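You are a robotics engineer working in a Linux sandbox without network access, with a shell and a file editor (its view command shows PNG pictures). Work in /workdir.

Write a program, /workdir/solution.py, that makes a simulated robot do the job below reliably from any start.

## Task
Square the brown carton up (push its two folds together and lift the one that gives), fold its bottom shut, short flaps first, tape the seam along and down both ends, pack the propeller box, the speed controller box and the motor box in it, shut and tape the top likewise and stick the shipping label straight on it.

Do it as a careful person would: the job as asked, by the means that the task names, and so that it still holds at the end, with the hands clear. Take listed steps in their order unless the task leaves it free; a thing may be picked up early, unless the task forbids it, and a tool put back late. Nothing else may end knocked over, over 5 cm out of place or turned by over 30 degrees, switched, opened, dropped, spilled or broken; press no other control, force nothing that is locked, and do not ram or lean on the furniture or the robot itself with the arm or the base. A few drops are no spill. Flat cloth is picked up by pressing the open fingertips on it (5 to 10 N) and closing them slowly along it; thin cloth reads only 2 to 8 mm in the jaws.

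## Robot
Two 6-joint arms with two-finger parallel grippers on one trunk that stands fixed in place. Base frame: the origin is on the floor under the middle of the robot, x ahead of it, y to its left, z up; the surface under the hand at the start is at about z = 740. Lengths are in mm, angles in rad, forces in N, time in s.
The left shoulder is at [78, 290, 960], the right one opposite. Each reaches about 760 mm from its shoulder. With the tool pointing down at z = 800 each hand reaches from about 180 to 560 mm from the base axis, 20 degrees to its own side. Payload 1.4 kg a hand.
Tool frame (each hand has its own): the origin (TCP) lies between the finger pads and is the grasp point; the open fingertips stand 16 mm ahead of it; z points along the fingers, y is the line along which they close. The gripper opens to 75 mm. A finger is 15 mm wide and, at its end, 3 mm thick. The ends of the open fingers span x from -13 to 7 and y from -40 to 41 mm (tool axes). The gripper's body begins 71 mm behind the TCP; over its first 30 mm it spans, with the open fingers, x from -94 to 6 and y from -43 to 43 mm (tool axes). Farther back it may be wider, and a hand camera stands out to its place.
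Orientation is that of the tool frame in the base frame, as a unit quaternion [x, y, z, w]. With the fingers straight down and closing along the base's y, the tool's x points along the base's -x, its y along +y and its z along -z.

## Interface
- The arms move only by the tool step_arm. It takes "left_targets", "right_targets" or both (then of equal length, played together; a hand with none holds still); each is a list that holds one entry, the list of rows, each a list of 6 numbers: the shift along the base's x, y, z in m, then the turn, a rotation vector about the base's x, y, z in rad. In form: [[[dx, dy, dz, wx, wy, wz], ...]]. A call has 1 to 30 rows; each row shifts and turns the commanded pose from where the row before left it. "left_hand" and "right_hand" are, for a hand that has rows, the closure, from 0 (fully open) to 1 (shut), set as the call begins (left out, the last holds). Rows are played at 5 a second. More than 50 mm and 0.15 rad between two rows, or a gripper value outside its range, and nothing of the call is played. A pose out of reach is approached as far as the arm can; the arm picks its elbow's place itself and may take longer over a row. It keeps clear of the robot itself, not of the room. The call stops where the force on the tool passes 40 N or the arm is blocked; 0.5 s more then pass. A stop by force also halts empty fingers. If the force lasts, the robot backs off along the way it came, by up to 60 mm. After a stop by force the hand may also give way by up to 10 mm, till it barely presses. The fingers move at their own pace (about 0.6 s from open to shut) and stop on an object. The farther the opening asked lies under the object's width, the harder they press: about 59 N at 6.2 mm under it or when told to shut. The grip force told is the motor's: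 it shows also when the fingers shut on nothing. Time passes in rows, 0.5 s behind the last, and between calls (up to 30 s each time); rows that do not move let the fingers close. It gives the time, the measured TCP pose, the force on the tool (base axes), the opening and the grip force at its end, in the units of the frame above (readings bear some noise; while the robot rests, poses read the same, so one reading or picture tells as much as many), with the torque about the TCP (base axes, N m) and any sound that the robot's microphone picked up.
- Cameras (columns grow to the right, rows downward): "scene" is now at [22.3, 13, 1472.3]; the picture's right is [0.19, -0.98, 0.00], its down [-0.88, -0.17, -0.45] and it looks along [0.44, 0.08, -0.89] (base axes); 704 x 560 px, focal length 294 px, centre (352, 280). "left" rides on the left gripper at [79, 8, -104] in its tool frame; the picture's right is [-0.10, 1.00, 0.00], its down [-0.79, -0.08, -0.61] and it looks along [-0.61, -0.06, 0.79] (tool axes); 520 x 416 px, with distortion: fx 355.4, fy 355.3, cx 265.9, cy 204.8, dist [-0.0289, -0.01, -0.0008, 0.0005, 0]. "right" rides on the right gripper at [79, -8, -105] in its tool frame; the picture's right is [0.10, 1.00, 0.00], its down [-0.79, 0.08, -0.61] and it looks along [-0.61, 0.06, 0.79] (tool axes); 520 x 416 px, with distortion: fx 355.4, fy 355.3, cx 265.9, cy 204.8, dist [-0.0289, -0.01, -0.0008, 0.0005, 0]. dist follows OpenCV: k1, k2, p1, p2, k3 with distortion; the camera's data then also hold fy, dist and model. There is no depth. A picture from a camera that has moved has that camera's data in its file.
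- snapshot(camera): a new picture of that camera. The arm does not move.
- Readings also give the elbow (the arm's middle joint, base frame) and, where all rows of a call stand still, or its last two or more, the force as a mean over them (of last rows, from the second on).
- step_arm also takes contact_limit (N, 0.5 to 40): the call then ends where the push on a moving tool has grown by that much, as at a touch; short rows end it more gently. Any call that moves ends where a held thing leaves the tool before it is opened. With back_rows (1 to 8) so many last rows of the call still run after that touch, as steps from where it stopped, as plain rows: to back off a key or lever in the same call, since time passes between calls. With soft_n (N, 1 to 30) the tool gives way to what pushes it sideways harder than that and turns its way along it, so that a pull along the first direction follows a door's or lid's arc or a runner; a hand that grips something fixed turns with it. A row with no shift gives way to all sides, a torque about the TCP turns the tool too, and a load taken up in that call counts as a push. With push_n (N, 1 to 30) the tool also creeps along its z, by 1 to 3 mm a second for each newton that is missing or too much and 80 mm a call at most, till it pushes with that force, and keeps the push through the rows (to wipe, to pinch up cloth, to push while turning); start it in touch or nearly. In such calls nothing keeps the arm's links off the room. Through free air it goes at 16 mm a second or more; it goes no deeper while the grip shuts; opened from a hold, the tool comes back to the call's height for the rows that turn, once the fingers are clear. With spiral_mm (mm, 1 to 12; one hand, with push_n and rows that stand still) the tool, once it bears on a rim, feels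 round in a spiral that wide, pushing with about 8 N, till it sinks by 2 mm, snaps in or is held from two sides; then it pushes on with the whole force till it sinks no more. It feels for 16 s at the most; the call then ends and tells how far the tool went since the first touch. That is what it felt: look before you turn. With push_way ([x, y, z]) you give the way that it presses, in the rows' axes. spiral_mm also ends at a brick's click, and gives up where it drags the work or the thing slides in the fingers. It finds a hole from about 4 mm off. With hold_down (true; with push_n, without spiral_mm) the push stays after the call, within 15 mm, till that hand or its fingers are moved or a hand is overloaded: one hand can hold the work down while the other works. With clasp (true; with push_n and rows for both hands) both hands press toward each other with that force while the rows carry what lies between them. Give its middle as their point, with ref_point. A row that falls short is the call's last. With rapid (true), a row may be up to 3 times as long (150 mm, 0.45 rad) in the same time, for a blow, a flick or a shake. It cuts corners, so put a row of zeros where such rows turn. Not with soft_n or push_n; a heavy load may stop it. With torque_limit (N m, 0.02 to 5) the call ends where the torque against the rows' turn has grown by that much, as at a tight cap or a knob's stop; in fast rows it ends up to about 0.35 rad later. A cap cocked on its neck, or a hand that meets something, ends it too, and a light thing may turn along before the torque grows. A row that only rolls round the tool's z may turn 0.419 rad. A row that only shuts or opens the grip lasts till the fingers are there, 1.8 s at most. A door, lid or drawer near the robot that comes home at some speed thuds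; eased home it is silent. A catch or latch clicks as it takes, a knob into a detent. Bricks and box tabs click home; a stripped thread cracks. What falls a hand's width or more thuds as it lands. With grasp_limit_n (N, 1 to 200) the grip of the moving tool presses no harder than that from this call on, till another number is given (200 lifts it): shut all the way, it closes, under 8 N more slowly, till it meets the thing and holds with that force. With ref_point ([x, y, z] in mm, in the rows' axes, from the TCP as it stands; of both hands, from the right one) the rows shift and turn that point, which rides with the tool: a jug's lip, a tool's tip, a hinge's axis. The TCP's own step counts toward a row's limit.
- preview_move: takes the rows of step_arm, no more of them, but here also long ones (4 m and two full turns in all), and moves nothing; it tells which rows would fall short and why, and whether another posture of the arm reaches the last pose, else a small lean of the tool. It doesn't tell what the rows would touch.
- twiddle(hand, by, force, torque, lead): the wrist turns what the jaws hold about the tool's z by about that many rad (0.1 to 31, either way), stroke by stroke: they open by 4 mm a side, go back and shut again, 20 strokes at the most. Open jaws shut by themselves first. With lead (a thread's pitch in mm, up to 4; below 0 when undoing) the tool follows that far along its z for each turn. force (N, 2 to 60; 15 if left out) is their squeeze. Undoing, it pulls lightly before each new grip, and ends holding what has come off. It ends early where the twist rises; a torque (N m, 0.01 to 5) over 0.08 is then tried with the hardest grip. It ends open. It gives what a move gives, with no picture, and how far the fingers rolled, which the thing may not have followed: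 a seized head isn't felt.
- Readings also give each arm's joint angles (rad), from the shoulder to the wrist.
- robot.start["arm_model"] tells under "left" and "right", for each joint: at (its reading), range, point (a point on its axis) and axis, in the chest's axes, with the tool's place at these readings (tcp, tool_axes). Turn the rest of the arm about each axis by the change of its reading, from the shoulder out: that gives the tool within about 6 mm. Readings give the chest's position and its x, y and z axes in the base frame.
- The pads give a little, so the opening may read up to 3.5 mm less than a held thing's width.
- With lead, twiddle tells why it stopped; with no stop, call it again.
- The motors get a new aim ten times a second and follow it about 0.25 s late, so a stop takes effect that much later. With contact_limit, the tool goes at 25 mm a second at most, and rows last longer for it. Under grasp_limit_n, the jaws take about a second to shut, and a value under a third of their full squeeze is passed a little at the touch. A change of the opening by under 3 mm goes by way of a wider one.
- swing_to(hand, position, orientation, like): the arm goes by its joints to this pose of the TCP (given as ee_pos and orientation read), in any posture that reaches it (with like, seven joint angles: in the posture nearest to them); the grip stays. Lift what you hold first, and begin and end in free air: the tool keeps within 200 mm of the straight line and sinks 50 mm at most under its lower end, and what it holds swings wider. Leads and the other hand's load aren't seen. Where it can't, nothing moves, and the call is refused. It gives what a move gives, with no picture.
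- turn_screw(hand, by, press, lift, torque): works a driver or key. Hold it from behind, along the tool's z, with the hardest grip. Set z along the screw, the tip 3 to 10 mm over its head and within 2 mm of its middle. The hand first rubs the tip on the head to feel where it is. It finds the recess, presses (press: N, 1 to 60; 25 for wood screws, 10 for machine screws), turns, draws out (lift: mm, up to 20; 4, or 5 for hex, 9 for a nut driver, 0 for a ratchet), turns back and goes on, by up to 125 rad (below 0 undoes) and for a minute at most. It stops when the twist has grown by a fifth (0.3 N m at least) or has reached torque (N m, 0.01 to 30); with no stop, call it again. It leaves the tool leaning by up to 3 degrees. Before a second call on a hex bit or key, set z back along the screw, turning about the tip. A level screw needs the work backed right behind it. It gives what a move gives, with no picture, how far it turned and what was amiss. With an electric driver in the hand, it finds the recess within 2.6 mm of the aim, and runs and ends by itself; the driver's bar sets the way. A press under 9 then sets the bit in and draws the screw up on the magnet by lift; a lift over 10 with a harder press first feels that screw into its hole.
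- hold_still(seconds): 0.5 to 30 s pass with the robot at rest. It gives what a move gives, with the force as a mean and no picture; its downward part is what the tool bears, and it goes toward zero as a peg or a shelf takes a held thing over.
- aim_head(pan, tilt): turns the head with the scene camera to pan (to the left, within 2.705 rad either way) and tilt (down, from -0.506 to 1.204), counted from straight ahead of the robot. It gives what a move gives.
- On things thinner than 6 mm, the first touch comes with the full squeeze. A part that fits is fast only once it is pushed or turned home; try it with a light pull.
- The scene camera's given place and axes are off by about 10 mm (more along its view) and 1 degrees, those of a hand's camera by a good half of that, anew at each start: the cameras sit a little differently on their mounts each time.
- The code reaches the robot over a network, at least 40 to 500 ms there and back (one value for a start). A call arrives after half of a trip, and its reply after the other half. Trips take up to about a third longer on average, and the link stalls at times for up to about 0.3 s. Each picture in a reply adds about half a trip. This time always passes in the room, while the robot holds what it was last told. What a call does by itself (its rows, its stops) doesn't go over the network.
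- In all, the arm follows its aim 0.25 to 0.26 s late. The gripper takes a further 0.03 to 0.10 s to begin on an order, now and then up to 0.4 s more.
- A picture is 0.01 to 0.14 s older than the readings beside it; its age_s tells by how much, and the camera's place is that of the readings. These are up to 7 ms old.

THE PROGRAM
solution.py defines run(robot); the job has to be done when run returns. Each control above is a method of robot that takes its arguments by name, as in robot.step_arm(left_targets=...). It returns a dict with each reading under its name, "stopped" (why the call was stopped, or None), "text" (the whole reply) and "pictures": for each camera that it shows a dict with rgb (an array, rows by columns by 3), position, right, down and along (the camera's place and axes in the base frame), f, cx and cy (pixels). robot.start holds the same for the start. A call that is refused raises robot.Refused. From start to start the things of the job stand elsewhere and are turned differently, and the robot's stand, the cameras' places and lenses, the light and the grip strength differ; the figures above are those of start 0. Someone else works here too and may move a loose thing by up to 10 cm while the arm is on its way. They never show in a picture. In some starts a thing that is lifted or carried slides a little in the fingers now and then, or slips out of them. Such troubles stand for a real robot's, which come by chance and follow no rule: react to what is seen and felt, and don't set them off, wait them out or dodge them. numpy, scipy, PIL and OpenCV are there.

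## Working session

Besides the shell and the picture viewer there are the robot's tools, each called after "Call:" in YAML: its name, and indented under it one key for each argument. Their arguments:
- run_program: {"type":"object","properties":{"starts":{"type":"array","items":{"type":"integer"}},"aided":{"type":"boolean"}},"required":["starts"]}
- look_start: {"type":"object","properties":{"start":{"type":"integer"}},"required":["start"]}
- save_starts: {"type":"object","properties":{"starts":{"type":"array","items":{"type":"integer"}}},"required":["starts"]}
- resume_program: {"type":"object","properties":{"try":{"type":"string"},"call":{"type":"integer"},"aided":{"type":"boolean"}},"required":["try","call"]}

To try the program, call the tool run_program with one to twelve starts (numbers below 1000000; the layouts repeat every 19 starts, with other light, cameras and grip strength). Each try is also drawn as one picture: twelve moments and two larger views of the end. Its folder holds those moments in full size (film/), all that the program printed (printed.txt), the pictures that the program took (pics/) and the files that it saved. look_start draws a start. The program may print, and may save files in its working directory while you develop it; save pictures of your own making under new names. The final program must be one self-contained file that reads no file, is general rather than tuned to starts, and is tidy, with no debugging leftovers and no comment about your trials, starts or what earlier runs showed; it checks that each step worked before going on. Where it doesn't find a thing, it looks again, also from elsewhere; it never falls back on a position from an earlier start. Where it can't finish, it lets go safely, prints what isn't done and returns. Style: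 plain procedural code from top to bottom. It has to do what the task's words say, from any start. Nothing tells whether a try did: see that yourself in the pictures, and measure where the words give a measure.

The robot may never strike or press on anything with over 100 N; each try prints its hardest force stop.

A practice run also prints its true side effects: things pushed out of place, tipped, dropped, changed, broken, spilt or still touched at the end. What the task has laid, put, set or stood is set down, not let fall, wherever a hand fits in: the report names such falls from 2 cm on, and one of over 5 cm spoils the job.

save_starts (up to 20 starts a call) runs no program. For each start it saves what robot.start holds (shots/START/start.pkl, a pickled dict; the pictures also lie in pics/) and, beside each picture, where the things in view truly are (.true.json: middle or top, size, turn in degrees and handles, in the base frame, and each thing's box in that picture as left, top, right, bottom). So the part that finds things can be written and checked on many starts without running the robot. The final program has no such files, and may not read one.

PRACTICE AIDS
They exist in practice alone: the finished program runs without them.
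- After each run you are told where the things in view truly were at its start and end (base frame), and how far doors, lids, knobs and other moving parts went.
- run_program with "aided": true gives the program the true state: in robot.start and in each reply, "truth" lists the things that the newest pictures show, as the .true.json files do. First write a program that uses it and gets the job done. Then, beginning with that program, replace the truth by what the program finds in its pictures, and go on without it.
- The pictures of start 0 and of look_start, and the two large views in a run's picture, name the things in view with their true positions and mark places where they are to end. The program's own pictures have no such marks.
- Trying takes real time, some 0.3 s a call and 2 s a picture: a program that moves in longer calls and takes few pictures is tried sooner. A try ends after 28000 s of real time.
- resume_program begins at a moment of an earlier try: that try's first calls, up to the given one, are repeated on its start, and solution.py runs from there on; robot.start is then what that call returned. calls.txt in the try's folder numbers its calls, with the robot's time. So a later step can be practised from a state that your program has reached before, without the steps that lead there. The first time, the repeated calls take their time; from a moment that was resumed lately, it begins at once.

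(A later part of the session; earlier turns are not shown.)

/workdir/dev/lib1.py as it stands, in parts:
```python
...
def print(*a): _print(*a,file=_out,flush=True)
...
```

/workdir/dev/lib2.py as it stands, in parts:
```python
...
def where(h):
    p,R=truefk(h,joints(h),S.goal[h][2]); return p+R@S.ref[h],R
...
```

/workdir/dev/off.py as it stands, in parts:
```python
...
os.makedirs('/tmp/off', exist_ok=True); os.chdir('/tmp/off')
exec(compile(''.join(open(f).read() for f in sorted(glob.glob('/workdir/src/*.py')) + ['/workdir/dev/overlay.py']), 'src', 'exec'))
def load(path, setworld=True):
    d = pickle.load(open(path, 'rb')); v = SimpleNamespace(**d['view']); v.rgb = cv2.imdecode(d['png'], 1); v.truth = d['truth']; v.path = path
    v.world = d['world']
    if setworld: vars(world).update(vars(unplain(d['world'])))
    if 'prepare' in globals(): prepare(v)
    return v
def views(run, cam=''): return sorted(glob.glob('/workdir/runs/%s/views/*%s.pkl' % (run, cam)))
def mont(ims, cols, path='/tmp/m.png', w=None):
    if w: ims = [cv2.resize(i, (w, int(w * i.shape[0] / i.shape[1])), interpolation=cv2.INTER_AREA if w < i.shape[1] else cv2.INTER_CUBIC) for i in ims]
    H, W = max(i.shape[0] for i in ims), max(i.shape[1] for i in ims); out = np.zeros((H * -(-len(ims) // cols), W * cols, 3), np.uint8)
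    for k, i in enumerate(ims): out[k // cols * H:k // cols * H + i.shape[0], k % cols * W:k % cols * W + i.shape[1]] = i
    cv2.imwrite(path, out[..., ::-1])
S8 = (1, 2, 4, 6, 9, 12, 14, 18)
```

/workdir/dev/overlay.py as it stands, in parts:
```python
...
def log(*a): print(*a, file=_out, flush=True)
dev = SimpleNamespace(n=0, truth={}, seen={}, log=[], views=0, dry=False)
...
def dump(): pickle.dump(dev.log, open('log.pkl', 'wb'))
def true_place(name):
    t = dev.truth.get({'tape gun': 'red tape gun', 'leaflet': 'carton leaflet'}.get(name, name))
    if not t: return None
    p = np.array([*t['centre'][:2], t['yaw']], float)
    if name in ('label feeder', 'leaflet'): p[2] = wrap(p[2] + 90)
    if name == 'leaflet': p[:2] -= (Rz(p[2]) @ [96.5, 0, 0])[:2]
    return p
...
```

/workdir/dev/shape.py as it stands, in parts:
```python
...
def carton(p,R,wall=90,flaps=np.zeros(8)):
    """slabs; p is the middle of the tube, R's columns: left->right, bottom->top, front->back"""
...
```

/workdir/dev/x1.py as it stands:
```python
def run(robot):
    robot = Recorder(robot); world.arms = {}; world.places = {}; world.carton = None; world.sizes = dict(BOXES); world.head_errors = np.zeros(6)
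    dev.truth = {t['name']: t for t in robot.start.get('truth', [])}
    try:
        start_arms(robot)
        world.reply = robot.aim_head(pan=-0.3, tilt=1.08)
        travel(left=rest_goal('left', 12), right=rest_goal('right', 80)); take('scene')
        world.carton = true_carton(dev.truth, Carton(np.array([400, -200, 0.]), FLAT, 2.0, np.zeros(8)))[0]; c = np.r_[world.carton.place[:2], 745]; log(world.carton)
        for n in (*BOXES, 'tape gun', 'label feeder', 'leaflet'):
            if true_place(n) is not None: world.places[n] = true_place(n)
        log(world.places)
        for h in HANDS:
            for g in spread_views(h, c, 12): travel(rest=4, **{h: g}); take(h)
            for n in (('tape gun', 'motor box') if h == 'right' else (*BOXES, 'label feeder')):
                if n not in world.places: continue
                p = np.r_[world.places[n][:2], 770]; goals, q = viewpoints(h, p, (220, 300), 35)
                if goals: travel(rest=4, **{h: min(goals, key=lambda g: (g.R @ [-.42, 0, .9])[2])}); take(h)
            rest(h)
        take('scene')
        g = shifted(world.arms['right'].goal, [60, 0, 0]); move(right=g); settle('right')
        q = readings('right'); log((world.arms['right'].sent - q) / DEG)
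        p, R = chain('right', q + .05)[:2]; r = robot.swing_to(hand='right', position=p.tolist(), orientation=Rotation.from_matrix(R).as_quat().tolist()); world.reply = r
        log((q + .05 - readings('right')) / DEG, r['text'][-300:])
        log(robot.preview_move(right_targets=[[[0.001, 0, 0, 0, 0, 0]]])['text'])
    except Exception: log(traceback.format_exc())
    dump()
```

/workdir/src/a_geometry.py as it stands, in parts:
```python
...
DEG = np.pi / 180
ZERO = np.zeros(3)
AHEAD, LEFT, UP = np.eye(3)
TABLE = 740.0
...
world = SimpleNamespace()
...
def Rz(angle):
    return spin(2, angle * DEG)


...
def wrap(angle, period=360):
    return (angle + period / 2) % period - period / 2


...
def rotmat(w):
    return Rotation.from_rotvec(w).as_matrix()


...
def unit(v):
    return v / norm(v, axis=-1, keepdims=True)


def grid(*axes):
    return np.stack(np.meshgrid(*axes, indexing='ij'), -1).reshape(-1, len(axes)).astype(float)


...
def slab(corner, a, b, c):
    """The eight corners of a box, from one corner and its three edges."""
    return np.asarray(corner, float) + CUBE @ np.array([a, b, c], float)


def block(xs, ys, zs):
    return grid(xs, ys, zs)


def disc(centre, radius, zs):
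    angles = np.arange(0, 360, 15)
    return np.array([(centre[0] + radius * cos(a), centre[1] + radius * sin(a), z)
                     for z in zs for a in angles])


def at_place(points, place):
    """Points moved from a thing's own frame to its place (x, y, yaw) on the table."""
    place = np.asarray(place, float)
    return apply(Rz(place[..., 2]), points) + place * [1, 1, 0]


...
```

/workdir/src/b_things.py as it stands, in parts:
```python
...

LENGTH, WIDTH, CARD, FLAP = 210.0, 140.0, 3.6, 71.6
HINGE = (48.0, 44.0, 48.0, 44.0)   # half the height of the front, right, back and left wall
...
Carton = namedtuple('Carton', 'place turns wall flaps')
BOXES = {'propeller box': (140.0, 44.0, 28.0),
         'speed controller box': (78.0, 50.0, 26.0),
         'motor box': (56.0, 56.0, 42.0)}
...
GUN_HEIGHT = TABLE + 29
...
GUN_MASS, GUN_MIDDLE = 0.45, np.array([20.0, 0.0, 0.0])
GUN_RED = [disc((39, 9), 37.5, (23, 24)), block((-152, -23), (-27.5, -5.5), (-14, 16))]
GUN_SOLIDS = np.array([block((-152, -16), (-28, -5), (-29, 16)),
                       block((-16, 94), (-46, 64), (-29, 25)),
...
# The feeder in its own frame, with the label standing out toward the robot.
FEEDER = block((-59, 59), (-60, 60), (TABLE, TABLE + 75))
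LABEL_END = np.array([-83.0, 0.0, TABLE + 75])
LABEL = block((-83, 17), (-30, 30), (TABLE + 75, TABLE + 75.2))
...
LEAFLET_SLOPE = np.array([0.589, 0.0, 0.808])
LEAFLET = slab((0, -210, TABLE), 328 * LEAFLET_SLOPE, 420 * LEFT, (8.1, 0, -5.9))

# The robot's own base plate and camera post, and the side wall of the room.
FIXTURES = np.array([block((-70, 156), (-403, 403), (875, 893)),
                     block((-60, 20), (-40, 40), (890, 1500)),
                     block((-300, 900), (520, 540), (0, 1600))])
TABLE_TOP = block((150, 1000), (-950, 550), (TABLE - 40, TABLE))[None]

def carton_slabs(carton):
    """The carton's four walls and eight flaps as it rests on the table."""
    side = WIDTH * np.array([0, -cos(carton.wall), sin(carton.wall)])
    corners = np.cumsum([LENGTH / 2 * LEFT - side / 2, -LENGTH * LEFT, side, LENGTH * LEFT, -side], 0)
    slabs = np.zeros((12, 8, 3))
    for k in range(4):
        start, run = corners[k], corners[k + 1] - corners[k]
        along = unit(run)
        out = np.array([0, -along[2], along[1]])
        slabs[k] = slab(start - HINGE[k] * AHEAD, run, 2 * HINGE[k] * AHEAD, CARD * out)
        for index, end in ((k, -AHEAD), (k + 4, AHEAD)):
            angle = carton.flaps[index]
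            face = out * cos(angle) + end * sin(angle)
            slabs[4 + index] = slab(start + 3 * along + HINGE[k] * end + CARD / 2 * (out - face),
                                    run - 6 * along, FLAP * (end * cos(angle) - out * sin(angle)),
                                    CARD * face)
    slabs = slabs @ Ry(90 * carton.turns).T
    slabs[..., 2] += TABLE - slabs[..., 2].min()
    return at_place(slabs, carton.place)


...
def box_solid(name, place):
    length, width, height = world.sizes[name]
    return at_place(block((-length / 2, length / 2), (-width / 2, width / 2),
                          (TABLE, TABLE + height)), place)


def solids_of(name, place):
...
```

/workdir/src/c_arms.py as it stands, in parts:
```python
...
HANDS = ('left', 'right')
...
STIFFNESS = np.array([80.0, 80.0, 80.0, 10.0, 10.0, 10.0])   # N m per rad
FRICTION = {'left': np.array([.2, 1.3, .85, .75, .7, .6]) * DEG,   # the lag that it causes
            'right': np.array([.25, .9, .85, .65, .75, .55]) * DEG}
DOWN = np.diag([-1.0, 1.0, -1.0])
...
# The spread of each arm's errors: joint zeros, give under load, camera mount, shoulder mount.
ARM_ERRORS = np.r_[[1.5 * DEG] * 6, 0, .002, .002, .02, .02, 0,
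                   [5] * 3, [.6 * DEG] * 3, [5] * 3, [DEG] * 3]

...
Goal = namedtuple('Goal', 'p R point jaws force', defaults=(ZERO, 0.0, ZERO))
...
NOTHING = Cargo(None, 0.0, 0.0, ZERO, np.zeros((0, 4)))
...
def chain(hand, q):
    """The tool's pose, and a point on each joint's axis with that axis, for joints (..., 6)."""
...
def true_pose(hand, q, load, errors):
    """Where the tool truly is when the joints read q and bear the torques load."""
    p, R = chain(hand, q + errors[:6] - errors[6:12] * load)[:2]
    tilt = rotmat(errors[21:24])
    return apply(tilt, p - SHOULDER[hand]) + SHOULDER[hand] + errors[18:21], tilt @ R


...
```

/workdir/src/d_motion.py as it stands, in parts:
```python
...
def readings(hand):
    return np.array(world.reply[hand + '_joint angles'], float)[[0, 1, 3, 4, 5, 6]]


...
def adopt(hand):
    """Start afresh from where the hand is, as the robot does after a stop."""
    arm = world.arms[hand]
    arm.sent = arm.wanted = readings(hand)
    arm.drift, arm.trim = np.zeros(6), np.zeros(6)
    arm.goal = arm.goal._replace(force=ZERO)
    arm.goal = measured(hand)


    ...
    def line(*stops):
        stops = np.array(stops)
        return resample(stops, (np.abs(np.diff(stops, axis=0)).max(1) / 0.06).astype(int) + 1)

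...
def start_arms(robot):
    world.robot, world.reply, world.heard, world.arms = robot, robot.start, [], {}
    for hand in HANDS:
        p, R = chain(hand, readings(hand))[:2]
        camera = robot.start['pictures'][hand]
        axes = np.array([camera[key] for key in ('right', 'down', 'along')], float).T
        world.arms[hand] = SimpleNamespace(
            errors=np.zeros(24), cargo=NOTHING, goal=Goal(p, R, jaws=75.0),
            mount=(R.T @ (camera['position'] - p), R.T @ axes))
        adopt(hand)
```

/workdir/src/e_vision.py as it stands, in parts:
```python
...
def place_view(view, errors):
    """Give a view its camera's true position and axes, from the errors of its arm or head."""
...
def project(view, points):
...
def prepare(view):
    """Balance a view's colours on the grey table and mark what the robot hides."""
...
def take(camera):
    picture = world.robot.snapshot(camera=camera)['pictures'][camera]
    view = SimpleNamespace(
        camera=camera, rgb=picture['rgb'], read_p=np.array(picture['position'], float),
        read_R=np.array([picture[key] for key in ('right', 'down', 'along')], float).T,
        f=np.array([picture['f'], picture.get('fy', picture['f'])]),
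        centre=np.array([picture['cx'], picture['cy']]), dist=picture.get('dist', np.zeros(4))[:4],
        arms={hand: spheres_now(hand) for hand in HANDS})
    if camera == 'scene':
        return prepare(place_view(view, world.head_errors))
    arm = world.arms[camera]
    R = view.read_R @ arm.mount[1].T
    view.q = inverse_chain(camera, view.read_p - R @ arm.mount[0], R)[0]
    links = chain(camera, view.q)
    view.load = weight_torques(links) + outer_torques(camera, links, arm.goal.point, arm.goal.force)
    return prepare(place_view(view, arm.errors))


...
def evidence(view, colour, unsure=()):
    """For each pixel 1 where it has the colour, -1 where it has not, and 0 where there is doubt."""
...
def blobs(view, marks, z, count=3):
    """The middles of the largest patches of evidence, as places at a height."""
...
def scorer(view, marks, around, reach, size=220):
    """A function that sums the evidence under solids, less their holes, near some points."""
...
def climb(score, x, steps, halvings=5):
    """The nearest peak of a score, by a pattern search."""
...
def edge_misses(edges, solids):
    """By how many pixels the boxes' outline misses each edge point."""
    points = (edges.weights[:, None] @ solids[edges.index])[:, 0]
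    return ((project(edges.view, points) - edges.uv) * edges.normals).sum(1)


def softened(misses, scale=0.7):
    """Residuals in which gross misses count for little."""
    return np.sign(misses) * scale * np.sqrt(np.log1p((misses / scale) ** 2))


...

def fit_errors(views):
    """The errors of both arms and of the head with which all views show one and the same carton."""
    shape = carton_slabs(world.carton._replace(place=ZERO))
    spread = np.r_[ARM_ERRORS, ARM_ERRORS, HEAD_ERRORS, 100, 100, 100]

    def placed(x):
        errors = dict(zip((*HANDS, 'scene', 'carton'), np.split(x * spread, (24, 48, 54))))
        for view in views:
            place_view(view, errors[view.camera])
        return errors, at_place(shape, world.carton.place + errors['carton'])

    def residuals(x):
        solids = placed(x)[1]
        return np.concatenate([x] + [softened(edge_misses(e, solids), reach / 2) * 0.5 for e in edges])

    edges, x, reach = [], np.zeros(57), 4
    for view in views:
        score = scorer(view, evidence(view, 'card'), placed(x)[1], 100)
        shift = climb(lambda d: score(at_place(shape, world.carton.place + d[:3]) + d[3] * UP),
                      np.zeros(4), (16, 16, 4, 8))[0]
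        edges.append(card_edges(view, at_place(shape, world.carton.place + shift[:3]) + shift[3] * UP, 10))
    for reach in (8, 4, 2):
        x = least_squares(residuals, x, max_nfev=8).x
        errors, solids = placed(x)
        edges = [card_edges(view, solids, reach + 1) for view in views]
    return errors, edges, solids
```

```bash
cd /workdir && cat > /tmp/t4.py <<'EOF'
exec(open('/workdir/dev/off.py').read())
np.set_printoptions(precision=2)
LASH=np.array([.12,.05,.03,.04,.05,.04])*DEG
ALL=pickle.load(open('/tmp/all.pkl','rb')); TIPS={}
def tips(views,h):
    bright=np.percentile([v.image.max(2) for v in views],75,axis=0).astype(np.float32); v=views[0]; out=[]
    mp,mR=world.arms[h].mount; cam=SimpleNamespace(p=mp,R=mR,f=v.f,centre=v.centre,dist=v.dist)
    for sy in (1,-1):
        c=project(cam,np.array([-2,sy*39,16.])); crop=cv2.resize(cv2.getRectSubPix(bright,(101,141),tuple(c)),None,fx=4,fy=4)<.5
        lab=cv2.connectedComponents(crop.astype(np.uint8))[1]; m=lab==np.bincount(lab[-1][lab[-1]>0]).argmax(); y,x=np.nonzero(m); top=y<y.min()+20
        out.append(c+(np.array([x[top].mean(),y[top].mean()])+.5)/4-[50.5,70.5])
    return np.array(out)
for s in S8:
    for h in HANDS: TIPS[s,h]=tips([load(p) for p in views('042_start%d'%s,h)[:12]],h)
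pickle.dump(TIPS,open('/tmp/tips.pkl','wb'))
X=[]
for s in S8:
  for h in HANDS:
    A=ALL[s]; c=Carton(*A['carton']); edges=[e for e in A['edges'] if e.view.camera==h]
    q=np.array([e.view.q-LASH*e.view.drift for e in edges]); ld=np.array([e.view.load for e in edges]); mp,mR=A['mounts'][h]
    shape=carton_slabs(c._replace(place=ZERO)); P=[(e.weights[:,None]@shape[e.index])[:,0] for e in edges]
    def res(x):
        E=x[:24]*ARM_ERRORS; p,R=true_pose(h,q,ld,E); out=[x[:24],x[24:]/3]
        for i,e in enumerate(edges):
            v=SimpleNamespace(**vars(e.view)); v.p,v.R=p[i]+R[i]@(mp+E[12:15]),R[i]@rotmat(E[15:18])@mR; Q=P[i].copy(); k=e.index
            Q[:,0]+=x[24]*np.sign(Q[:,0])*(np.abs(Q[:,0])>110)*(k%2==0)+x[25]*np.sign(Q[:,0])*(np.abs(Q[:,0])>110)*(k%2==1); Q[:,1]+=np.sign(Q[:,1])*(np.abs(Q[:,1])>168)*np.where(k<4,x[26],x[27])
            out.append(softened(((project(v,at_place(Q,c.place+A['E']['carton']))-e.uv)*e.normals).sum(1),1)*.5)
        return np.concatenate(out)
    r=least_squares(res,np.r_[A['E'][h]/np.maximum(ARM_ERRORS,1e-9),0,0,0,0],max_nfev=6); E=r.x[:24]*ARM_ERRORS
    v=SimpleNamespace(**vars(edges[0].view)); v.p,v.R=mp+E[12:15],rotmat(E[15:18])@mR
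    t=least_squares(lambda t:(project(v,np.array([[t[0],t[1],16],[t[0],t[2],16]]))-TIPS[s,h]).ravel(),[0,39,-39.])
    X.append(np.r_[r.cost,r.x[24:],t.x,np.abs(t.fun).max()])
X=np.array(X); print(X[:,5:]); print(X.mean(0),X.std(0))
EOF
time python3 /tmp/t4.py
```

```text
[[  3.44  38.81 -38.7    0.78]
 [  4.82  39.62 -38.94   1.29]
 [  1.04  38.9  -42.68   0.49]
 [  3.71  40.66 -38.74   0.25]
 [  5.07  37.86 -39.11   0.56]
 [  3.59  38.7  -40.03   0.15]
 [  2.61  39.59 -41.13   0.21]
 [  4.22  39.35 -38.65   0.2 ]
 [  1.89  40.3  -40.53   0.4 ]
 [  2.86  40.64 -41.36   0.27]
 [  3.75  39.89 -38.49   1.18]
 [  4.26  40.16 -39.98   0.64]
 [  3.7   39.66 -38.36   0.18]
 [  2.76  41.12 -39.83   0.51]
 [  3.32  39.1  -39.2    0.15]
 [  4.25  39.69 -39.57   0.88]]
[ 41.48  -0.95  -0.73   0.14  -0.56   3.45  39.63 -39.71   0.51] [4.33 0.59 0.81 0.87 0.85 1.01 0.82 1.17 0.35]
real	0m11.191s
user	0m14.854s
sys	0m0.447s
```

```bash
cd /workdir && python3 - <<'EOF'
def sub(f,*pairs):
    s=open(f).read()
    for a,b in zip(pairs[::2],pairs[1::2]):
        assert s.count(a)==1,(f,a,s.count(a)); s=s.replace(a,b)
    open(f,'w').write(s)
open('dev/sub.py','w').write('''def sub(f,*pairs):
    f='/workdir/'+f; s=open(f).read()
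    for a,b in zip(pairs[::2],pairs[1::2]):
        assert s.count(a)==1,(f,a,s.count(a)); s=s.replace(a,b)
    open(f,'w').write(s)
''')
sub('src/b_things.py','3.6, 71.6','3.6, 70.7','start + 3 * along','start + CARD * along','run - 6 * along','run - 2 * CARD * along')
sub('src/c_arms.py','''FRICTION = {'left': np.array([.2, 1.3, .85, .75, .7, .6]) * DEG,   # the lag that it causes
            'right': np.array([.25, .9, .85, .65, .75, .55]) * DEG}''','''BACKLASH = np.array([.12, .05, .03, .04, .05, .04]) * DEG
FRICTION = {'left': np.array([.2, 1.3, .85, .75, .7, .6]) * DEG + BACKLASH,   # the lag that it causes
            'right': np.array([.25, .9, .85, .65, .75, .55]) * DEG + BACKLASH}''',
'''ARM_ERRORS = np.r_[[1.5 * DEG] * 6, 0, .002, .002, .02, .02, 0,
                   [5] * 3, [.6 * DEG] * 3, [5] * 3, [DEG] * 3]''','''ARM_ERRORS = np.r_[np.array([1, 1, 1, 2, 1.5, 2]) * DEG, 0, .002, .002, .012, .02, 0,
                   5, 4, 7, [.5 * DEG] * 3, [4] * 3, [DEG] * 3]''')
sub('src/d_motion.py','''    return np.array(world.reply[hand + '_joint angles'], float)[[0, 1, 3, 4, 5, 6]]''',
'''    angles = np.array(world.reply[hand + '_joint angles'], float)[[0, 1, 3, 4, 5, 6]]
    return angles - BACKLASH * world.arms[hand].drift''',
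'''    arm.sent = arm.wanted = readings(hand)
    arm.drift, arm.trim = np.zeros(6), np.zeros(6)
''','''    arm.drift, arm.trim = np.zeros(6), np.zeros(6)
    arm.sent = arm.wanted = readings(hand)
''',
'''        p, R = chain(hand, readings(hand))[:2]
        camera =''','''        arm = world.arms[hand] = SimpleNamespace(errors=np.zeros(24), cargo=NOTHING, drift=np.zeros(6))
        p, R = chain(hand, readings(hand))[:2]
        camera =''',
'''        world.arms[hand] = SimpleNamespace(
            errors=np.zeros(24), cargo=NOTHING, goal=Goal(p, R, jaws=75.0),
            mount=(R.T @ (camera['position'] - p), R.T @ axes))
''','''        arm.goal, arm.mount = Goal(p, R, jaws=75.0), (R.T @ (camera['position'] - p), R.T @ axes)
''')
sub('src/e_vision.py','''view.read_p - R @ arm.mount[0], R)[0]''','''view.read_p - R @ arm.mount[0], R)[0] - BACKLASH * arm.drift''',
'''def fit_errors(views):''','''def open_tips(view, errors):
    """Where the ends of the open fingers should lie in their own camera's picture."""
    p, R = true_pose(view.camera, view.q, view.load, errors)
    return project(view, p + grid([3.45], (39.65, -39.65), [16]) @ R.T)


def seen_tips(views):
    """Where those ends do lie: they stay dark in all of a hand's pictures."""
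    bright = np.percentile([view.image.max(2) for view in views], 75, axis=0).astype(np.float32)
    tips = []
    for middle in open_tips(views[0], world.arms[views[0].camera].errors):
        dark = cv2.resize(cv2.getRectSubPix(bright, (121, 161), tuple(middle)), None, fx=4, fy=4) < 0.5
        labels = cv2.connectedComponents(dark.astype(np.uint8))[1]
        y, x = np.nonzero(labels == np.bincount(labels[-1], dark[-1]).argmax())
        top = y < y.min() + 20
        tips.append(middle + (np.array([x[top].mean(), y[top].mean()]) + 0.5) / 4 - [60.5, 80.5])
    return np.array(tips)


def fit_errors(views):''',
'''        solids = placed(x)[1]
        return np.concatenate([x] + [softened(edge_misses(e, solids), reach / 2) * 0.5 for e in edges])

    edges, x, reach = [], np.zeros(57), 4
''','''        errors, solids = placed(x)
        misses = [edge_misses(found, solids) for found in edges]
        misses += [4 * (open_tips(own[hand][0], errors[hand]) - tips[hand]).ravel() for hand in HANDS]
        return np.r_[x, 0.4 * softened(np.concatenate(misses), reach / 2)]

    own = {hand: [view for view in views if view.camera == hand] for hand in HANDS}
    tips = {hand: seen_tips(own[hand]) for hand in HANDS}
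    edges, x = [], np.zeros(57)
''','''    return errors, edges, solids''','''    return errors, [np.abs(edge_misses(found, solids)) for found in edges]''')
EOF
cat > /tmp/t.py <<'EOF'
exec(open('/workdir/dev/off.py').read())
CAL={}
for s in S8:
    vs=[load(p) for p in views('042_start%d'%s)]
    L={e[0]:e for e in pickle.load(open('/workdir/runs/042_start%d/log.pkl'%s,'rb'))}
    for v in vs:
        if v.camera!='scene': v.q=v.q-BACKLASH*L[v.n][4][v.camera][2]
    use=[vs[0]]+[v for v in vs if v.camera=='left'][:12]+[v for v in vs if v.camera=='right'][:12]
    E,m=fit_errors(use); E['true']=world.carton.place; CAL[s]=E
    for h in HANDS:
        V=[v for v in use if v.camera==h]
        print(s,h[0],E[h][:6]/DEG,(E[h][7:11]/DEG).round(2).tolist(),E[h][12:15],E[h][18:21],E[h][21:]/DEG,(open_tips(V[0],E[h])-seen_tips(V)).ravel())
    print('   ',E['scene'][:3],E['scene'][3:]/DEG,E['carton'],np.median(np.concatenate(m)).round(2),min(len(x) for x in m),max(np.median(x) for x in m).round(1))
pickle.dump(CAL,open('/workdir/dev/cal042.pkl','wb'))
EOF
time python3 /tmp/t.py
```

```text
1 l [0.1 0.4 0.1 2.7 1.9 0.3] [-0.01, 0.02, 0.33, -0.32] [0.8 5.1 0.9] [ 1.7  0.8 -1.6] [ 0.9 -0.8 -0.1] [ 1.5  0.  -1.1 -0.8]
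1 r [ 0.1  0.   0.3 -0.  -1.   3.5] [0.07, 0.02, 0.5, 0.53] [ 6.5 -1.5 -7.2] [-1.7 -1.4 -0. ] [-0.3 -0.7  0.1] [-0.9 -0.  -0.1  1.7]
    [ 0.2  2.6 -4.4] [-0.4 -0.6 -0.9] [-4.7  5.2  0.7] 0.35 58 0.9
2 l [0.1 0.4 0.  3.3 1.5 1.3] [0.01, 0.08, 0.23, 0.58] [-0.3  2.5 10.9] [ 1.8 -2.9 -1.9] [ 0.2 -0.6 -0.1] [ 3.7 -1.3  3.9 -1.7]
2 r [ 0.3  0.1  0.8  1.7  1.4 -0.2] [0.05, -0.0, 0.55, 0.74] [ 3.7 -4.  -3.6] [ 0.2  2.7 -0.9] [-0.2 -0.6  0.3] [-2.3 -0.1 -2.   0.2]
    [-7.8  0.8  5.2] [-0.7  0.2 -0.4] [-11.2   1.3  -0. ] 0.4 55 1.0
4 l [-0.4 -0.2  0.4  0.7  1.5 -0.3] [0.03, 0.07, 0.32, 0.34] [12.1 -1.2 -7.5] [ 3.1 -0.5 -1. ] [-0.  -0.1  0.4] [ 2.4  0.9  1.  -0. ]
4 r [ 0.4 -0.2  0.1 -2.7 -1.1 -2.1] [0.06, 0.04, 0.54, 1.38] [-6.8 -1.3 -5.5] [-2.6  1.  -1.8] [ 0.1 -0.9  0.4] [ 0.1 -0.2  0.1  0.1]
    [-2.3 -2.2 -9. ] [-0.7  0.2 -1.4] [7.5 6.1 0.7] 0.42 54 1.5
6 l [ 0.3 -0.2 -0.  -3.8 -0.5 -2.3] [0.05, 0.09, 0.16, 0.37] [ 0.1 -4.2 -2.6] [-2.1 -0.4  0.3] [ 0.2 -0.7 -0.3] [2.4 0.  2.1 0. ]
6 r [-0.4  0.1  0.7 -1.5 -0.2 -0.1] [0.07, -0.02, 0.7, 1.23] [ 0.3 -2.2 -8.7] [ 1.4  0.5 -0.6] [-0.  -1.2 -0.4] [ 0.   0.3 -0.4  0.1]
    [ 2.9 -0.6 -6.5] [-0.  -0.2  0.7] [ 6.7 -4.4 -0.8] 0.4 61 0.9
9 l [-0.3  0.1  0.3  0.2  0.7 -3. ] [0.06, 0.07, 0.72, 0.98] [-1.3 -0.5 11.9] [-0.3 -0.3  0.1] [ 0.1 -1.1  0.3] [ 0.6 -0.9 -0.2 -0.7]
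9 r [ 0.1  0.4  0.2 -1.7 -1.6 -1.8] [0.07, 0.03, 0.75, 1.81] [-6.3 -0.5 17.2] [-1.   0.7 -1. ] [ 0.2 -1.2  0.1] [ 0.1 -1.1  1.1  0. ]
    [ 5.1 -1.8 -8.7] [ 0.2 -0.2  0.3] [4.5 5.  0.8] 0.34 65 0.9
12 l [-0.2  1.1 -0.2  0.7 -0.4 -2.6] [0.0, -0.01, 0.19, 1.51] [-4.3 -3.6  3.4] [ 1.  -0.3 -2. ] [-0.2 -1.1  0.2] [-0.1 -1.2 -2.8  0.4]
12 r [ 0.5  0.2  0.9 -2.8  2.1  2.5] [0.05, 0.06, 0.52, 1.51] [-0.8  1.6  3.4] [-1.5  0.   1.6] [ 0.1 -1.1  0.5] [-0.7  0.   0.4  0.9]
    [ 1.7  1.1 -1.4] [ 0.1 -0.5  0.1] [3.4 2.4 0.3] 0.34 51 1.1
14 l [ 0.1  0.4  0.2  2.1 -0.1 -0.8] [0.01, 0.08, 0.22, 1.02] [ 3.   0.2 -2.1] [-0.9  2.2  0. ] [ 0.4 -0.3 -0.1] [-2.   0.1 -1.3  0.1]
14 r [-0.2  0.3  1.   1.5 -1.4  1.7] [0.07, 0.07, 0.39, 1.49] [-6.7 -1.2 -2.5] [-1.2 -1.  -3.4] [-0.2 -1.5 -0.2] [-3.5 -0.6  1.4  0.1]
    [  8.7  -4.7 -10.2] [ 0.9 -0.5 -0. ] [-15.    1.8   0. ] 0.4 52 2.0
18 l [-0.3  0.4 -0.1  0.3  0.3  2. ] [0.02, 0.08, 0.27, 1.39] [ 2.6  1.7 -4.2] [-0.1 -0.6 -1.1] [-0.  -0.4  0.3] [-0.  -0.3 -0.   0.1]
18 r [ 0.  -0.5  0.6 -1.8 -0.6 -1.2] [0.09, -0.02, 0.7, 0.93] [-0.2 -6.9 -1.2] [-2.   1.7 -1.3] [-0.1 -0.9  0. ] [-0.1  0.2 -0.   2. ]
    [  8.4  -4.5 -24. ] [-0.9  0.1 -0.2] [3.3 3.3 0.1] 0.36 59 1.0
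real	0m59.691s
user	1m17.612s
sys	0m0.412s
```

```bash
cd /workdir && python3 - <<'EOF'
exec(open('dev/sub.py').read())
sub('src/e_vision.py','''        misses = [edge_misses(found, solids) for found in edges]
        misses += [4 * (open_tips(own[hand][0], errors[hand]) - tips[hand]).ravel() for hand in HANDS]
        return np.r_[x, 0.4 * softened(np.concatenate(misses), reach / 2)]
''','''        misses = np.concatenate([edge_misses(found, solids) for found in edges])
        tips_off = np.ravel([open_tips(own[hand][0], errors[hand]) - tips[hand] for hand in HANDS])
        return np.r_[x, 0.4 * softened(misses, reach / 2), 1.2 * softened(tips_off, 2 * reach)]
''')
EOF
python3 /tmp/t.py | cut -c1-10,85-; cat >> dev/off.py <<'EOF'
def calibrated(s):
    """views of run 042 with their calibrated cameras, moved into the true frame"""
    E = pickle.load(open('/workdir/dev/cal042.pkl', 'rb'))[s]; vs = [load(p) for p in views('042_start%d' % s)]
    L = {e[0]: e for e in pickle.load(open('/workdir/runs/042_start%d/log.pkl' % s, 'rb'))}; dev.truth = {}
    c = np.r_[E['true'][:2], 0]; R = Rz(-E['carton'][2])
    for v in vs:
        if v.camera != 'scene': v.q = v.q - BACKLASH * L[v.n][4][v.camera][2]
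        place_view(v, E[v.camera]); v.p = c + R @ (v.p - c - E['carton'] * [1, 1, 0]); v.R = R @ v.R; dev.truth.update(v.truth)
    return vs
def ortho(v, place, z, half, k=3, R=None):
    g = np.stack(np.meshgrid(np.arange(-half[0] * k, half[0] * k), -np.arange(-half[1] * k, half[1] * k)), -1) / k
    P = np.dstack([g, 0 * g[..., 0]]); P = at_place((P if R is None else P @ R.T) + np.array(z if np.ndim(z) else [0, 0, z]), place)
    return cv2.remap(v.rgb, project(v, P).astype(np.float32), None, cv2.INTER_CUBIC)
def ticks(im, k, step=10):
    im = im.copy(); h, w = im.shape[:2]
    for t in range(-300, 301, step):
        c = (255, 255, 0) if t % 50 == 0 else (0, 255, 255); l = 14 if t % 50 == 0 else 7
        for y in (0, h // 2 - l // 2, h - l): cv2.line(im, (int(w // 2 + t * k), y), (int(w // 2 + t * k), y + l), c)
        for x in (0, w // 2 - l // 2, w - l): cv2.line(im, (x, int(h // 2 + t * k)), (x + l, int(h // 2 + t * k)), c)
    return im
EOF
cat > /tmp/t5.py <<'EOF'
exec(open('/workdir/dev/off.py').read())
ims=[];big=[]
for s in (2,12):
    vs=calibrated(s); L=[v for v in vs if v.camera=='left'][12:]; R=[v for v in vs if v.camera=='right'][12:]
    for v,n in zip(L,BOXES): ims.append(ticks(ortho(v,true_place(n),740+BOXES[n][2],(80,70)),3))
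    ims.append(ticks(ortho(L[-1],true_place('label feeder'),815,(96,84),2.5),2.5))
    if s==2:
        big.append(ticks(ortho(R[0],true_place('tape gun'),793,(180,100),2.6),2.6))
        big.append(ticks(ortho(vs[0],true_place('leaflet'),[0,0,740]+164*LEAFLET_SLOPE,(240,180),1.6,np.c_[-LEFT,LEAFLET_SLOPE,UP]),1.6))
mont(ims,4); mont(big,2,'/tmp/m2.png')
EOF
python3 /tmp/t5.py
```

```text
1 l [0.  0. ] [ 0.9 -0.7 -0. ] [ 0.6 -0.1 -0.6 -0.5]
1 r [ 0.1 -1.  -0.2] [-0.3 -0.8  0.1] [-0.3 -0.3  0.2  0.6]
    [ 0.  
2 l [ 0.1 -2.5 -1.4] [ 0.1 -0.5 -0.1] [ 0.6 -0.4  0.4 -0.1]
2 r [0.3 0-0.3] [-0.2 -0.6  0.3] [-0.5  0.2 -0.5  0. ]
    [-7.6 
4 l [-0.4 -0.8 -1.4] [-0.1 -0.1  0.4] [0.6 0.  0.2 0. ]
4 r [ 0.4  1.3 -1.8] [ 0.1 -0.8  0.4] [ 0.1 -0.2  0.1  0.2]
    [-2.4 
6 l [ 0.3 0.3  0. ] [ 0.2 -0.8 -0.3] [ 0.5 -0.2  0.3  0.1]
6 r [-0.4  0.5 -0.6] [-0.  -1.2 -0.4] [ 0.   0.2 -0.3 -0. ]
    [ 2.8 
9 l [-0.3 -0.3  0.5] [ 0.2 -1.1  0.3] [ 0.3 -0.4 -0.3 -0.2]
9 r [ 0.1  0.7 -0.8] [ 0.2 -1.2  0.1] [ 0.  -0.5  0.4  0.3]
    [ 5.1 
12 l [-0.2 -1.  -2. ] [-0.4 -1.   0.2] [ 0.1 -0.4 -0.7  0.2]
12 r [ 0.6 0.7  1.8] [ 0.1 -1.1  0.6] [-0.3 -0.1  0.3  0.5]
    [ 1.7 
14 l [-0.   2.   0.4] [ 0.4 -0.2  0. ] [-0.4  0.3 -0.5 -0.3]
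14 r [-0.2 -0.8 -2.9] [-0.3 -1.6 -0.2] [-1.3  0.1  1.   0.5]
    [  9.2
18 l [-0.3 -0.7 -1.1] [-0.  -0.4  0.3] [ 0.  -0.2 -0.   0.2]
18 r [ 0.   1.8 -1.9] [-0.1 -1.   0. ] [-0.3 -0.2  0.2  0.7]
    [  8.4
```

View /tmp/m.png

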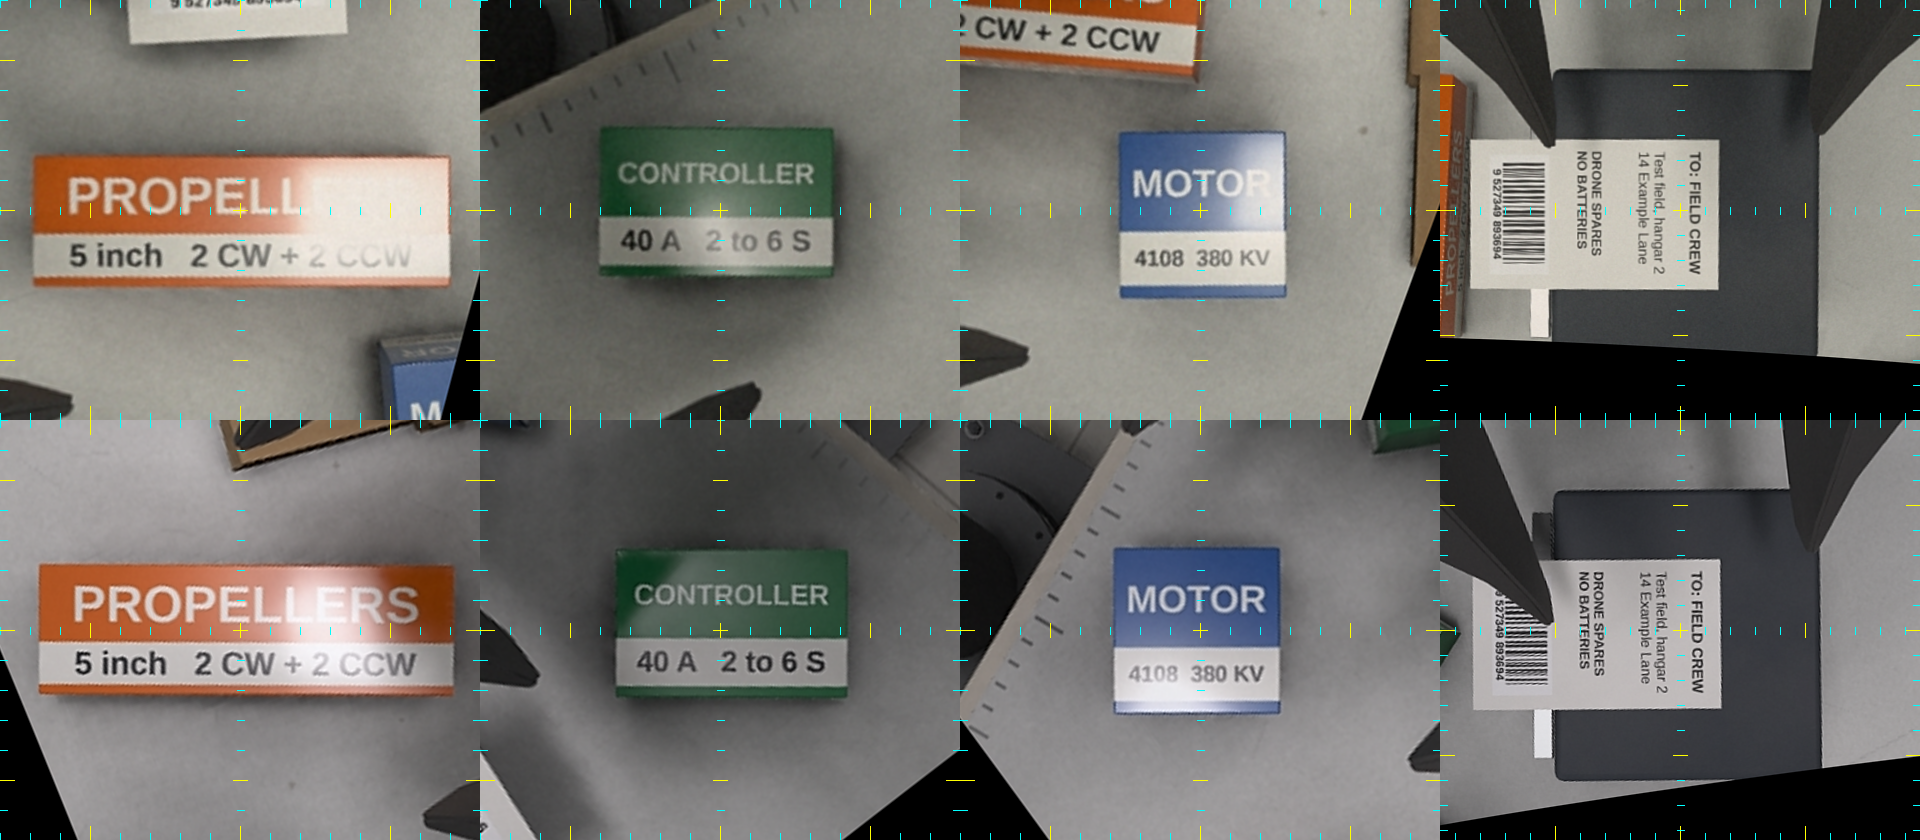

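View /tmp/m2.png

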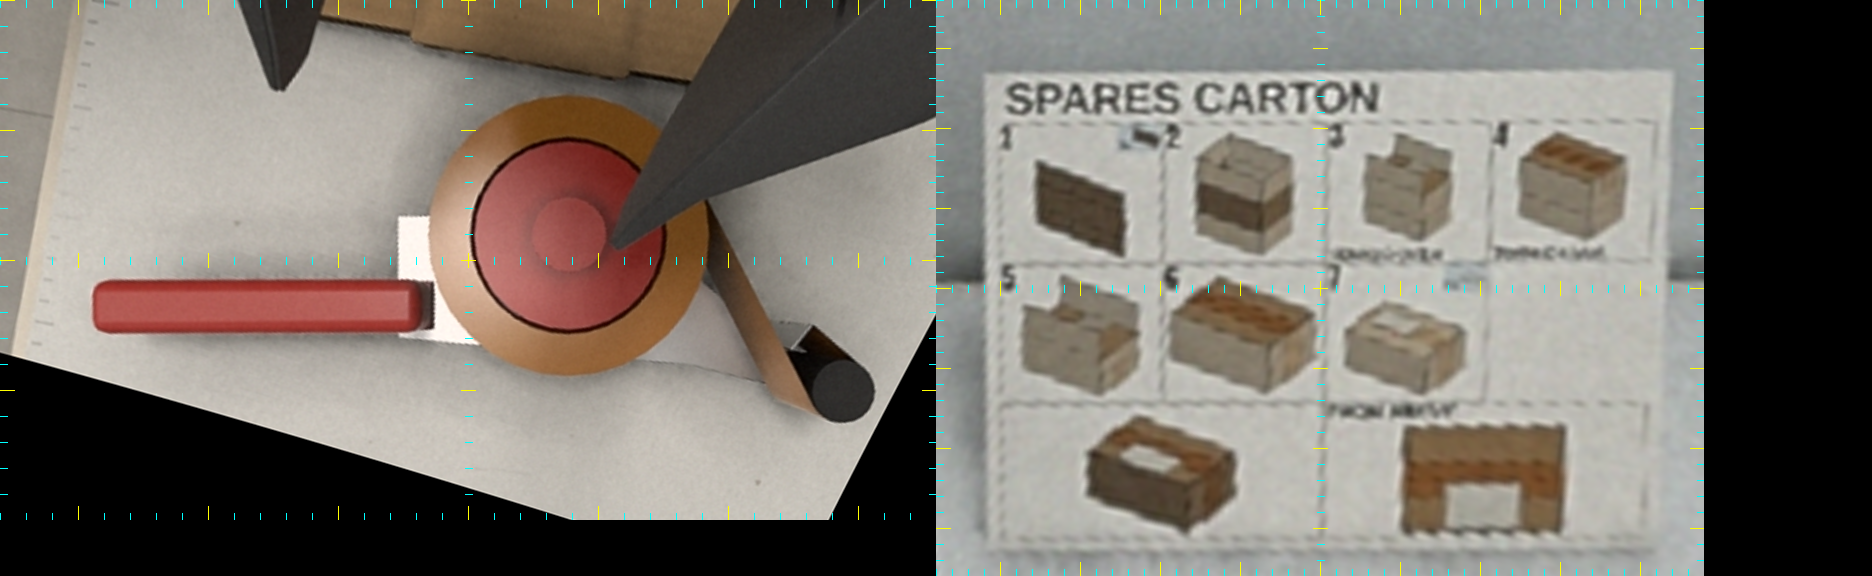

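```bash
cd /workdir && python3 - <<'EOF'
exec(open('dev/sub.py').read())
sub('src/b_things.py',
'''GUN_RED = [disc((39, 9), 37.5, (23, 24)), block((-152, -23), (-27.5, -5.5), (-14, 16))]
''','',
'''FEEDER = block((-59, 59), (-60, 60), (TABLE, TABLE + 75))''','''FEEDER = block((-53, 57), (-59, 59), (TABLE, TABLE + 75))''',
'''328 * LEAFLET_SLOPE, 420 * LEFT, (8.1, 0, -5.9))
''','''328 * LEAFLET_SLOPE, 420 * LEFT, (8.1, 0, -5.9))
DRAWINGS = [slab(TABLE * UP + (up - 27) * LEAFLET_SLOPE + (left - width / 2) * LEFT,
                 54 * LEAFLET_SLOPE, width * LEFT, ZERO)
            for left, up, width in ((-102, 44, 100), (100, 47, 80), (150, 133, 62), (49, 135, 78),
                                    (-53, 127, 64), (150, 215, 54), (47, 222, 54), (-55, 226, 48),
                                    (-157, 227, 60))]
''',
'''    length, width, height = world.sizes[name]''','''    length, width, height = BOXES[name]''')
sub('dev/overlay.py',' world.sizes = dict(BOXES);','')
EOF
cat > src/f_finding.py <<'EOF'


# ------------------------------------------------------------------ finding the things

def looks_of(name):
    """A thing's colour, its parts of that colour, the holes in them, and how it may be turned."""
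    if name in BOXES:
        length, width, height = BOXES[name]
        stripe = block((-length / 2, length / 2), (-0.43 * width, -0.1 * width), [TABLE + height])
        colour = dict(zip(BOXES, ('orange', 'green', 'blue')))[name]
        return colour, [box_solid(name, ZERO)], [stripe], range(-180, 180, 20)
    if name == 'tape gun':
        hub = disc((39, 9), 36, [GUN_HEIGHT + 24])
        handle = block((-152, -22), (-26.5, -6.5), (GUN_HEIGHT - 14, GUN_HEIGHT + 15))
        return 'red', [hub, handle], [], range(-180, 180, 12)
    if name == 'label feeder':
        return 'dark', [FEEDER], [LABEL], range(-75, 76, 15)
    if name == 'leaflet':
        return 'card', DRAWINGS, [], range(-40, 41, 8)
    return 'card', carton_slabs(world.carton._replace(place=ZERO)), [], range(-60, 61, 15)


def find(view, name, near=None):
    """Where a thing is in a view, or None if it is not seen well enough."""
    colour, parts, holes, yaws = looks_of(name)
    alike = {'carton': ('leaflet', 'tape gun'), 'leaflet': ('tape gun',)}.get(name, ())
    unsure = [solid for other in alike if other in world.places
              for solid in solids_of(other, world.places[other])]
    if name != 'carton' and world.carton:
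        unsure += list(carton_slabs(world.carton))
    marks = evidence(view, colour, unsure)
    anchor = parts.mean((0, 1)) if name == 'carton' else parts[0].mean(0)
    groups = [[np.r_[middle - (Rz(yaw) @ anchor)[:2], yaw] for yaw in yaws]
              for middle in blobs(view, marks, anchor[2], 6 if name == 'leaflet' else 3)]

    def placed(place):
        return [at_place(part, place) for part in parts], [at_place(hole, place) for hole in holes]

    def fit(starts, reach, steps):
        score = scorer(view, marks, np.vstack([np.vstack(placed(p)[0]) for p in starts]), reach)
        starts = sorted(starts, key=lambda p: -score(*placed(p)))[:3]
        return [climb(lambda p: score(*placed(p)), start, steps, 4) for start in starts]

    fits = [] if near is None else fit([near], 60, (16, 16, 8))
    for starts in groups:
        fits += fit(starts, 30, (8, 8, 6))
    if not fits:
        return None
    place, score = fit([max(fits, key=lambda found: found[1])[0]], 12, (2, 2, 1))[0]
    area = scorer(view, np.ones_like(marks), np.vstack(placed(place)[0]), 12)(*placed(place))
    world.quality = score / max(area, 1)
    return np.r_[place[:2], wrap(place[2])] if score > max(0.25 * area, 30) else None
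EOF
cat > /tmp/t6.py <<'EOF'
exec(open('/workdir/dev/off.py').read())
import time
for s in S8:
    vs=calibrated(s); true=world.carton; t0=time.time()
    for v in (vs[0],vs[-1]):
        prepare(v); world.places={}; world.carton=true._replace(place=np.array([0,0,0.])); o=[]
        for n in ('carton','tape gun','leaflet','label feeder',*BOXES):
            p=find(v,n); t=true.place if n=='carton' else true_place(n)
            if p is None or t is None: o.append('%s NONE %s %.2f'%(n[:4],p,world.quality)); continue
            if n=='carton': world.carton=true._replace(place=p)
            else: world.places[n]=p
            o.append('%s %s %.2f'%(n[:4],np.r_[(Rz(-t[2])@np.r_[p[:2]-t[:2],0])[:2],wrap(p[2]-t[2])],world.quality))
        print(s,' '.join(o))
    print(time.time()-t0)
EOF
time python3 /tmp/t6.py
```

```text
1 cart [1.4 0.2 0. ] 0.92 tape [-1.1  2.   0.1] 0.63 leaf [ 9.1 -5.3  1. ] 0.47 labe [-394.1   39.1    3.6] 0.60 prop NONE None 0.22 spee [-0.3 -5.9 -1.9] 0.29 moto [ 2.4 -0.8  5.5] 0.27
1 cart [ 0.9 -0.7 -0.2] 0.92 tape [-0.6  1.5  0. ] 0.64 leaf [ 8.7 -3.6  0.2] 0.45 labe [-393.5   31.8    2.5] 0.59 prop NONE None 0.21 spee [-0.8 -5.4 -2.5] 0.29 moto [ 1.9 -0.9  3.8] 0.27
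2.818396806716919
2 cart [ 2.2 -0.1 -0.5] 0.91 tape [0.5 2.4 1.4] 0.68 leaf [ 2.9 -2.3  0.8] 0.43 labe [ 60.  413.5 -45. ] 0.61 prop NONE None 0.11 spee [ 0.8 -6.  -1.6] 0.31 moto NONE None -0.17
2 cart [ 2.3 -0.2 -0.5] 0.91 tape [2.3 2.  0.6] 0.68 leaf [ 2.3 -4.9  2. ] 0.39 labe [-85.9 403.8 -21.1] 0.37 prop NONE None 0.12 spee [ 0.2 -5.9 -2. ] 0.32 moto NONE None -0.03
3.765347480773926
4 cart [ 0.5 -0.   0.5] 0.92 tape [-1.2  3.   0.2] 0.72 leaf [ 3.1 -7.5  0.5] 0.47 labe [ -14.1  433.1 -105. ] 1.00 prop [-1.  -4.5  0.8] 0.37 spee [ 2.  -2.7  1.4] 0.29 moto NONE None 0.04
4 cart [ 0.4 -0.2  0.5] 0.92 tape [-0.7  1.7 -0.5] 0.72 leaf [ 4.  -7.   0.5] 0.47 labe [  7.8 411.7  79. ] 0.89 prop [-0.1 -4.8  1. ] 0.36 spee [ 2.3 -2.2  1.4] 0.28 moto NONE None 0.03
3.4810469150543213
6 cart [ 0.6 -0.6  0.5] 0.93 tape [2.  1.8 0.2] 0.75 leaf [ 3.3 -0.4  1.2] 0.49 labe [153.  386.1 -88.2] 0.75 prop [2.9 1.6 0.8] 0.35 spee NONE None 0.21 moto [4.2 2.1 2.8] 0.38
6 cart [-0.  -1.7  0.6] 0.93 tape [-0.8  1.9  0. ] 0.76 leaf [ 2.6 -0.4  1.5] 0.50 labe [ 170.2  382.  -107.8] 0.82 prop [2.8 1.6 0.8] 0.36 spee NONE None 0.23 moto [3.5 2.2 2.5] 0.39
3.8986403942108154
9 cart [ 0.4 -0.1 -0.2] 0.93 tape [-0.1  1.7  0.4] 0.74 leaf [ 5.6 -4.6  0.1] 0.43 labe [ 124.   375.7 -106.2] 0.75 prop [ 0.5 -2.5  0.2] 0.40 spee [-1.7  0.3  4.1] 0.39 moto [-0.7 -1.1  0.1] 0.38
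9 cart [-0.2 -0.1 -0.4] 0.92 tape [-0.2  1.   0.2] 0.76 leaf [ 7.2 -6.6  1. ] 0.38 labe [ 94.4 404.9 -60.1] 0.62 prop [ 0.7 -2.5  0.5] 0.38 spee [-1.8  0.2  4.1] 0.41 moto [-1.  -1.2 -1. ] 0.41
3.354482650756836
12 cart [ 1.7 -0.1  0.1] 0.92 tape [ 0.8  2.4 -0.1] 0.71 leaf [ 4.7 -4.4  1. ] 0.46 labe [ -0.1 311.4  -6.4] 0.85 prop [0.2 2.4 0.2] 0.47 spee [-4.2 -1.9  2.9] 0.30 moto [ 1.3 -4.  -1.8] 0.37
12 cart [ 1.7 -0.1  0.1] 0.92 tape [0.8 3.  0.8] 0.70 leaf [ 6.2 -4.7  0.9] 0.41 labe [-36.1 279.3  36. ] 0.64 prop [-0.4  1.7  0.8] 0.47 spee [-4.6 -2.  -1.4] 0.30 moto [ 1.4 -4.  -1.8] 0.39
3.882258415222168
14 cart [ 1.1 -1.7  0.8] 0.93 tape [0.4 0.4 1.4] 0.69 leaf [ 8.8 -1.7  0.5] 0.40 labe [-246.2  386.1  -99.5] 0.87 prop [-0.2 -2.7  0.6] 0.44 spee [-0.7 -1.5 -2. ] 0.38 moto NONE None 0.11
14 cart [ 0.2 -0.7  0.4] 0.93 tape [-0.3 -1.   1. ] 0.73 leaf [ 7.5 -2.2  0.5] 0.44 labe [-137.5  372.1  -85. ] 0.79 prop [-0.2 -2.8  0.6] 0.45 spee [-0.8 -1.5 -2. ] 0.38 moto NONE None 0.09
2.808259963989258
18 cart [1.  0.3 0.1] 0.94 tape [1.3 1.7 1.2] 0.76 leaf [ 9.1 -6.2  1.8] 0.27 labe [ -14.3  448.2 -106. ] 0.98 prop [-3.  -0.8  1.8] 0.32 spee NONE None 0.20 moto NONE None 0.10
18 cart [1.1 0.4 0.1] 0.94 tape [0.7 1.2 0.6] 0.75 leaf [ 8.5 -6.8  1.5] 0.35 labe [ -77.1  419.6 -107. ] 0.94 prop [-3.  -0.8  1.8] 0.32 spee NONE None 0.20 moto NONE None 0.08
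3.6908957958221436Traceback (most recent call last):
  File "<stdin>", line 15, in <module>
  File "<string>", line 4, in sub
AssertionError: ('/workdir/dev/overlay.py', ' world.sizes = dict(BOXES);', 0)

real	0m33.433s
user	0m33.219s
sys	0m0.456s
```

```bash
cd /workdir && sed -i 's/world.sizes = dict(BOXES); //' dev/x1.py && cat > /tmp/t5.py <<'EOF'
exec(open('/workdir/dev/off.py').read())
ims=[]
for s in (2,18):
    vs=calibrated(s)
    for n in BOXES:
        p=np.r_[true_place(n)[:2],755]; c=[v for v in vs[1:-1] if (np.abs(project(v,p)-[260,130])<[220,100]).all()]
        c.sort(key=lambda v:abs(unit(v.p-p)[2]-.75))
        for v in [vs[0]]+c[:1]:
            prepare(v); r=int(75*v.f[0]/norm(v.p-p)); u=tuple(project(v,p)); col=looks_of(n)[0]
            a=cv2.resize(cv2.getRectSubPix(v.rgb,(2*r,2*r),u),(240,240),interpolation=cv2.INTER_CUBIC)
            e=cv2.resize(cv2.getRectSubPix((evidence(v,col)*127+128).astype(np.uint8),(2*r,2*r),u),(240,240),interpolation=0); e=np.dstack([e]*3)
            for q in project(v,box_solid(n,true_place(n))): cv2.circle(e,tuple(((q-u)*120/r+120).astype(int)),3,(255,0,0),-1)
            ims+=[a,e]
mont(ims,8)
EOF
python3 /tmp/t5.py
```

```text
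(no output)
```

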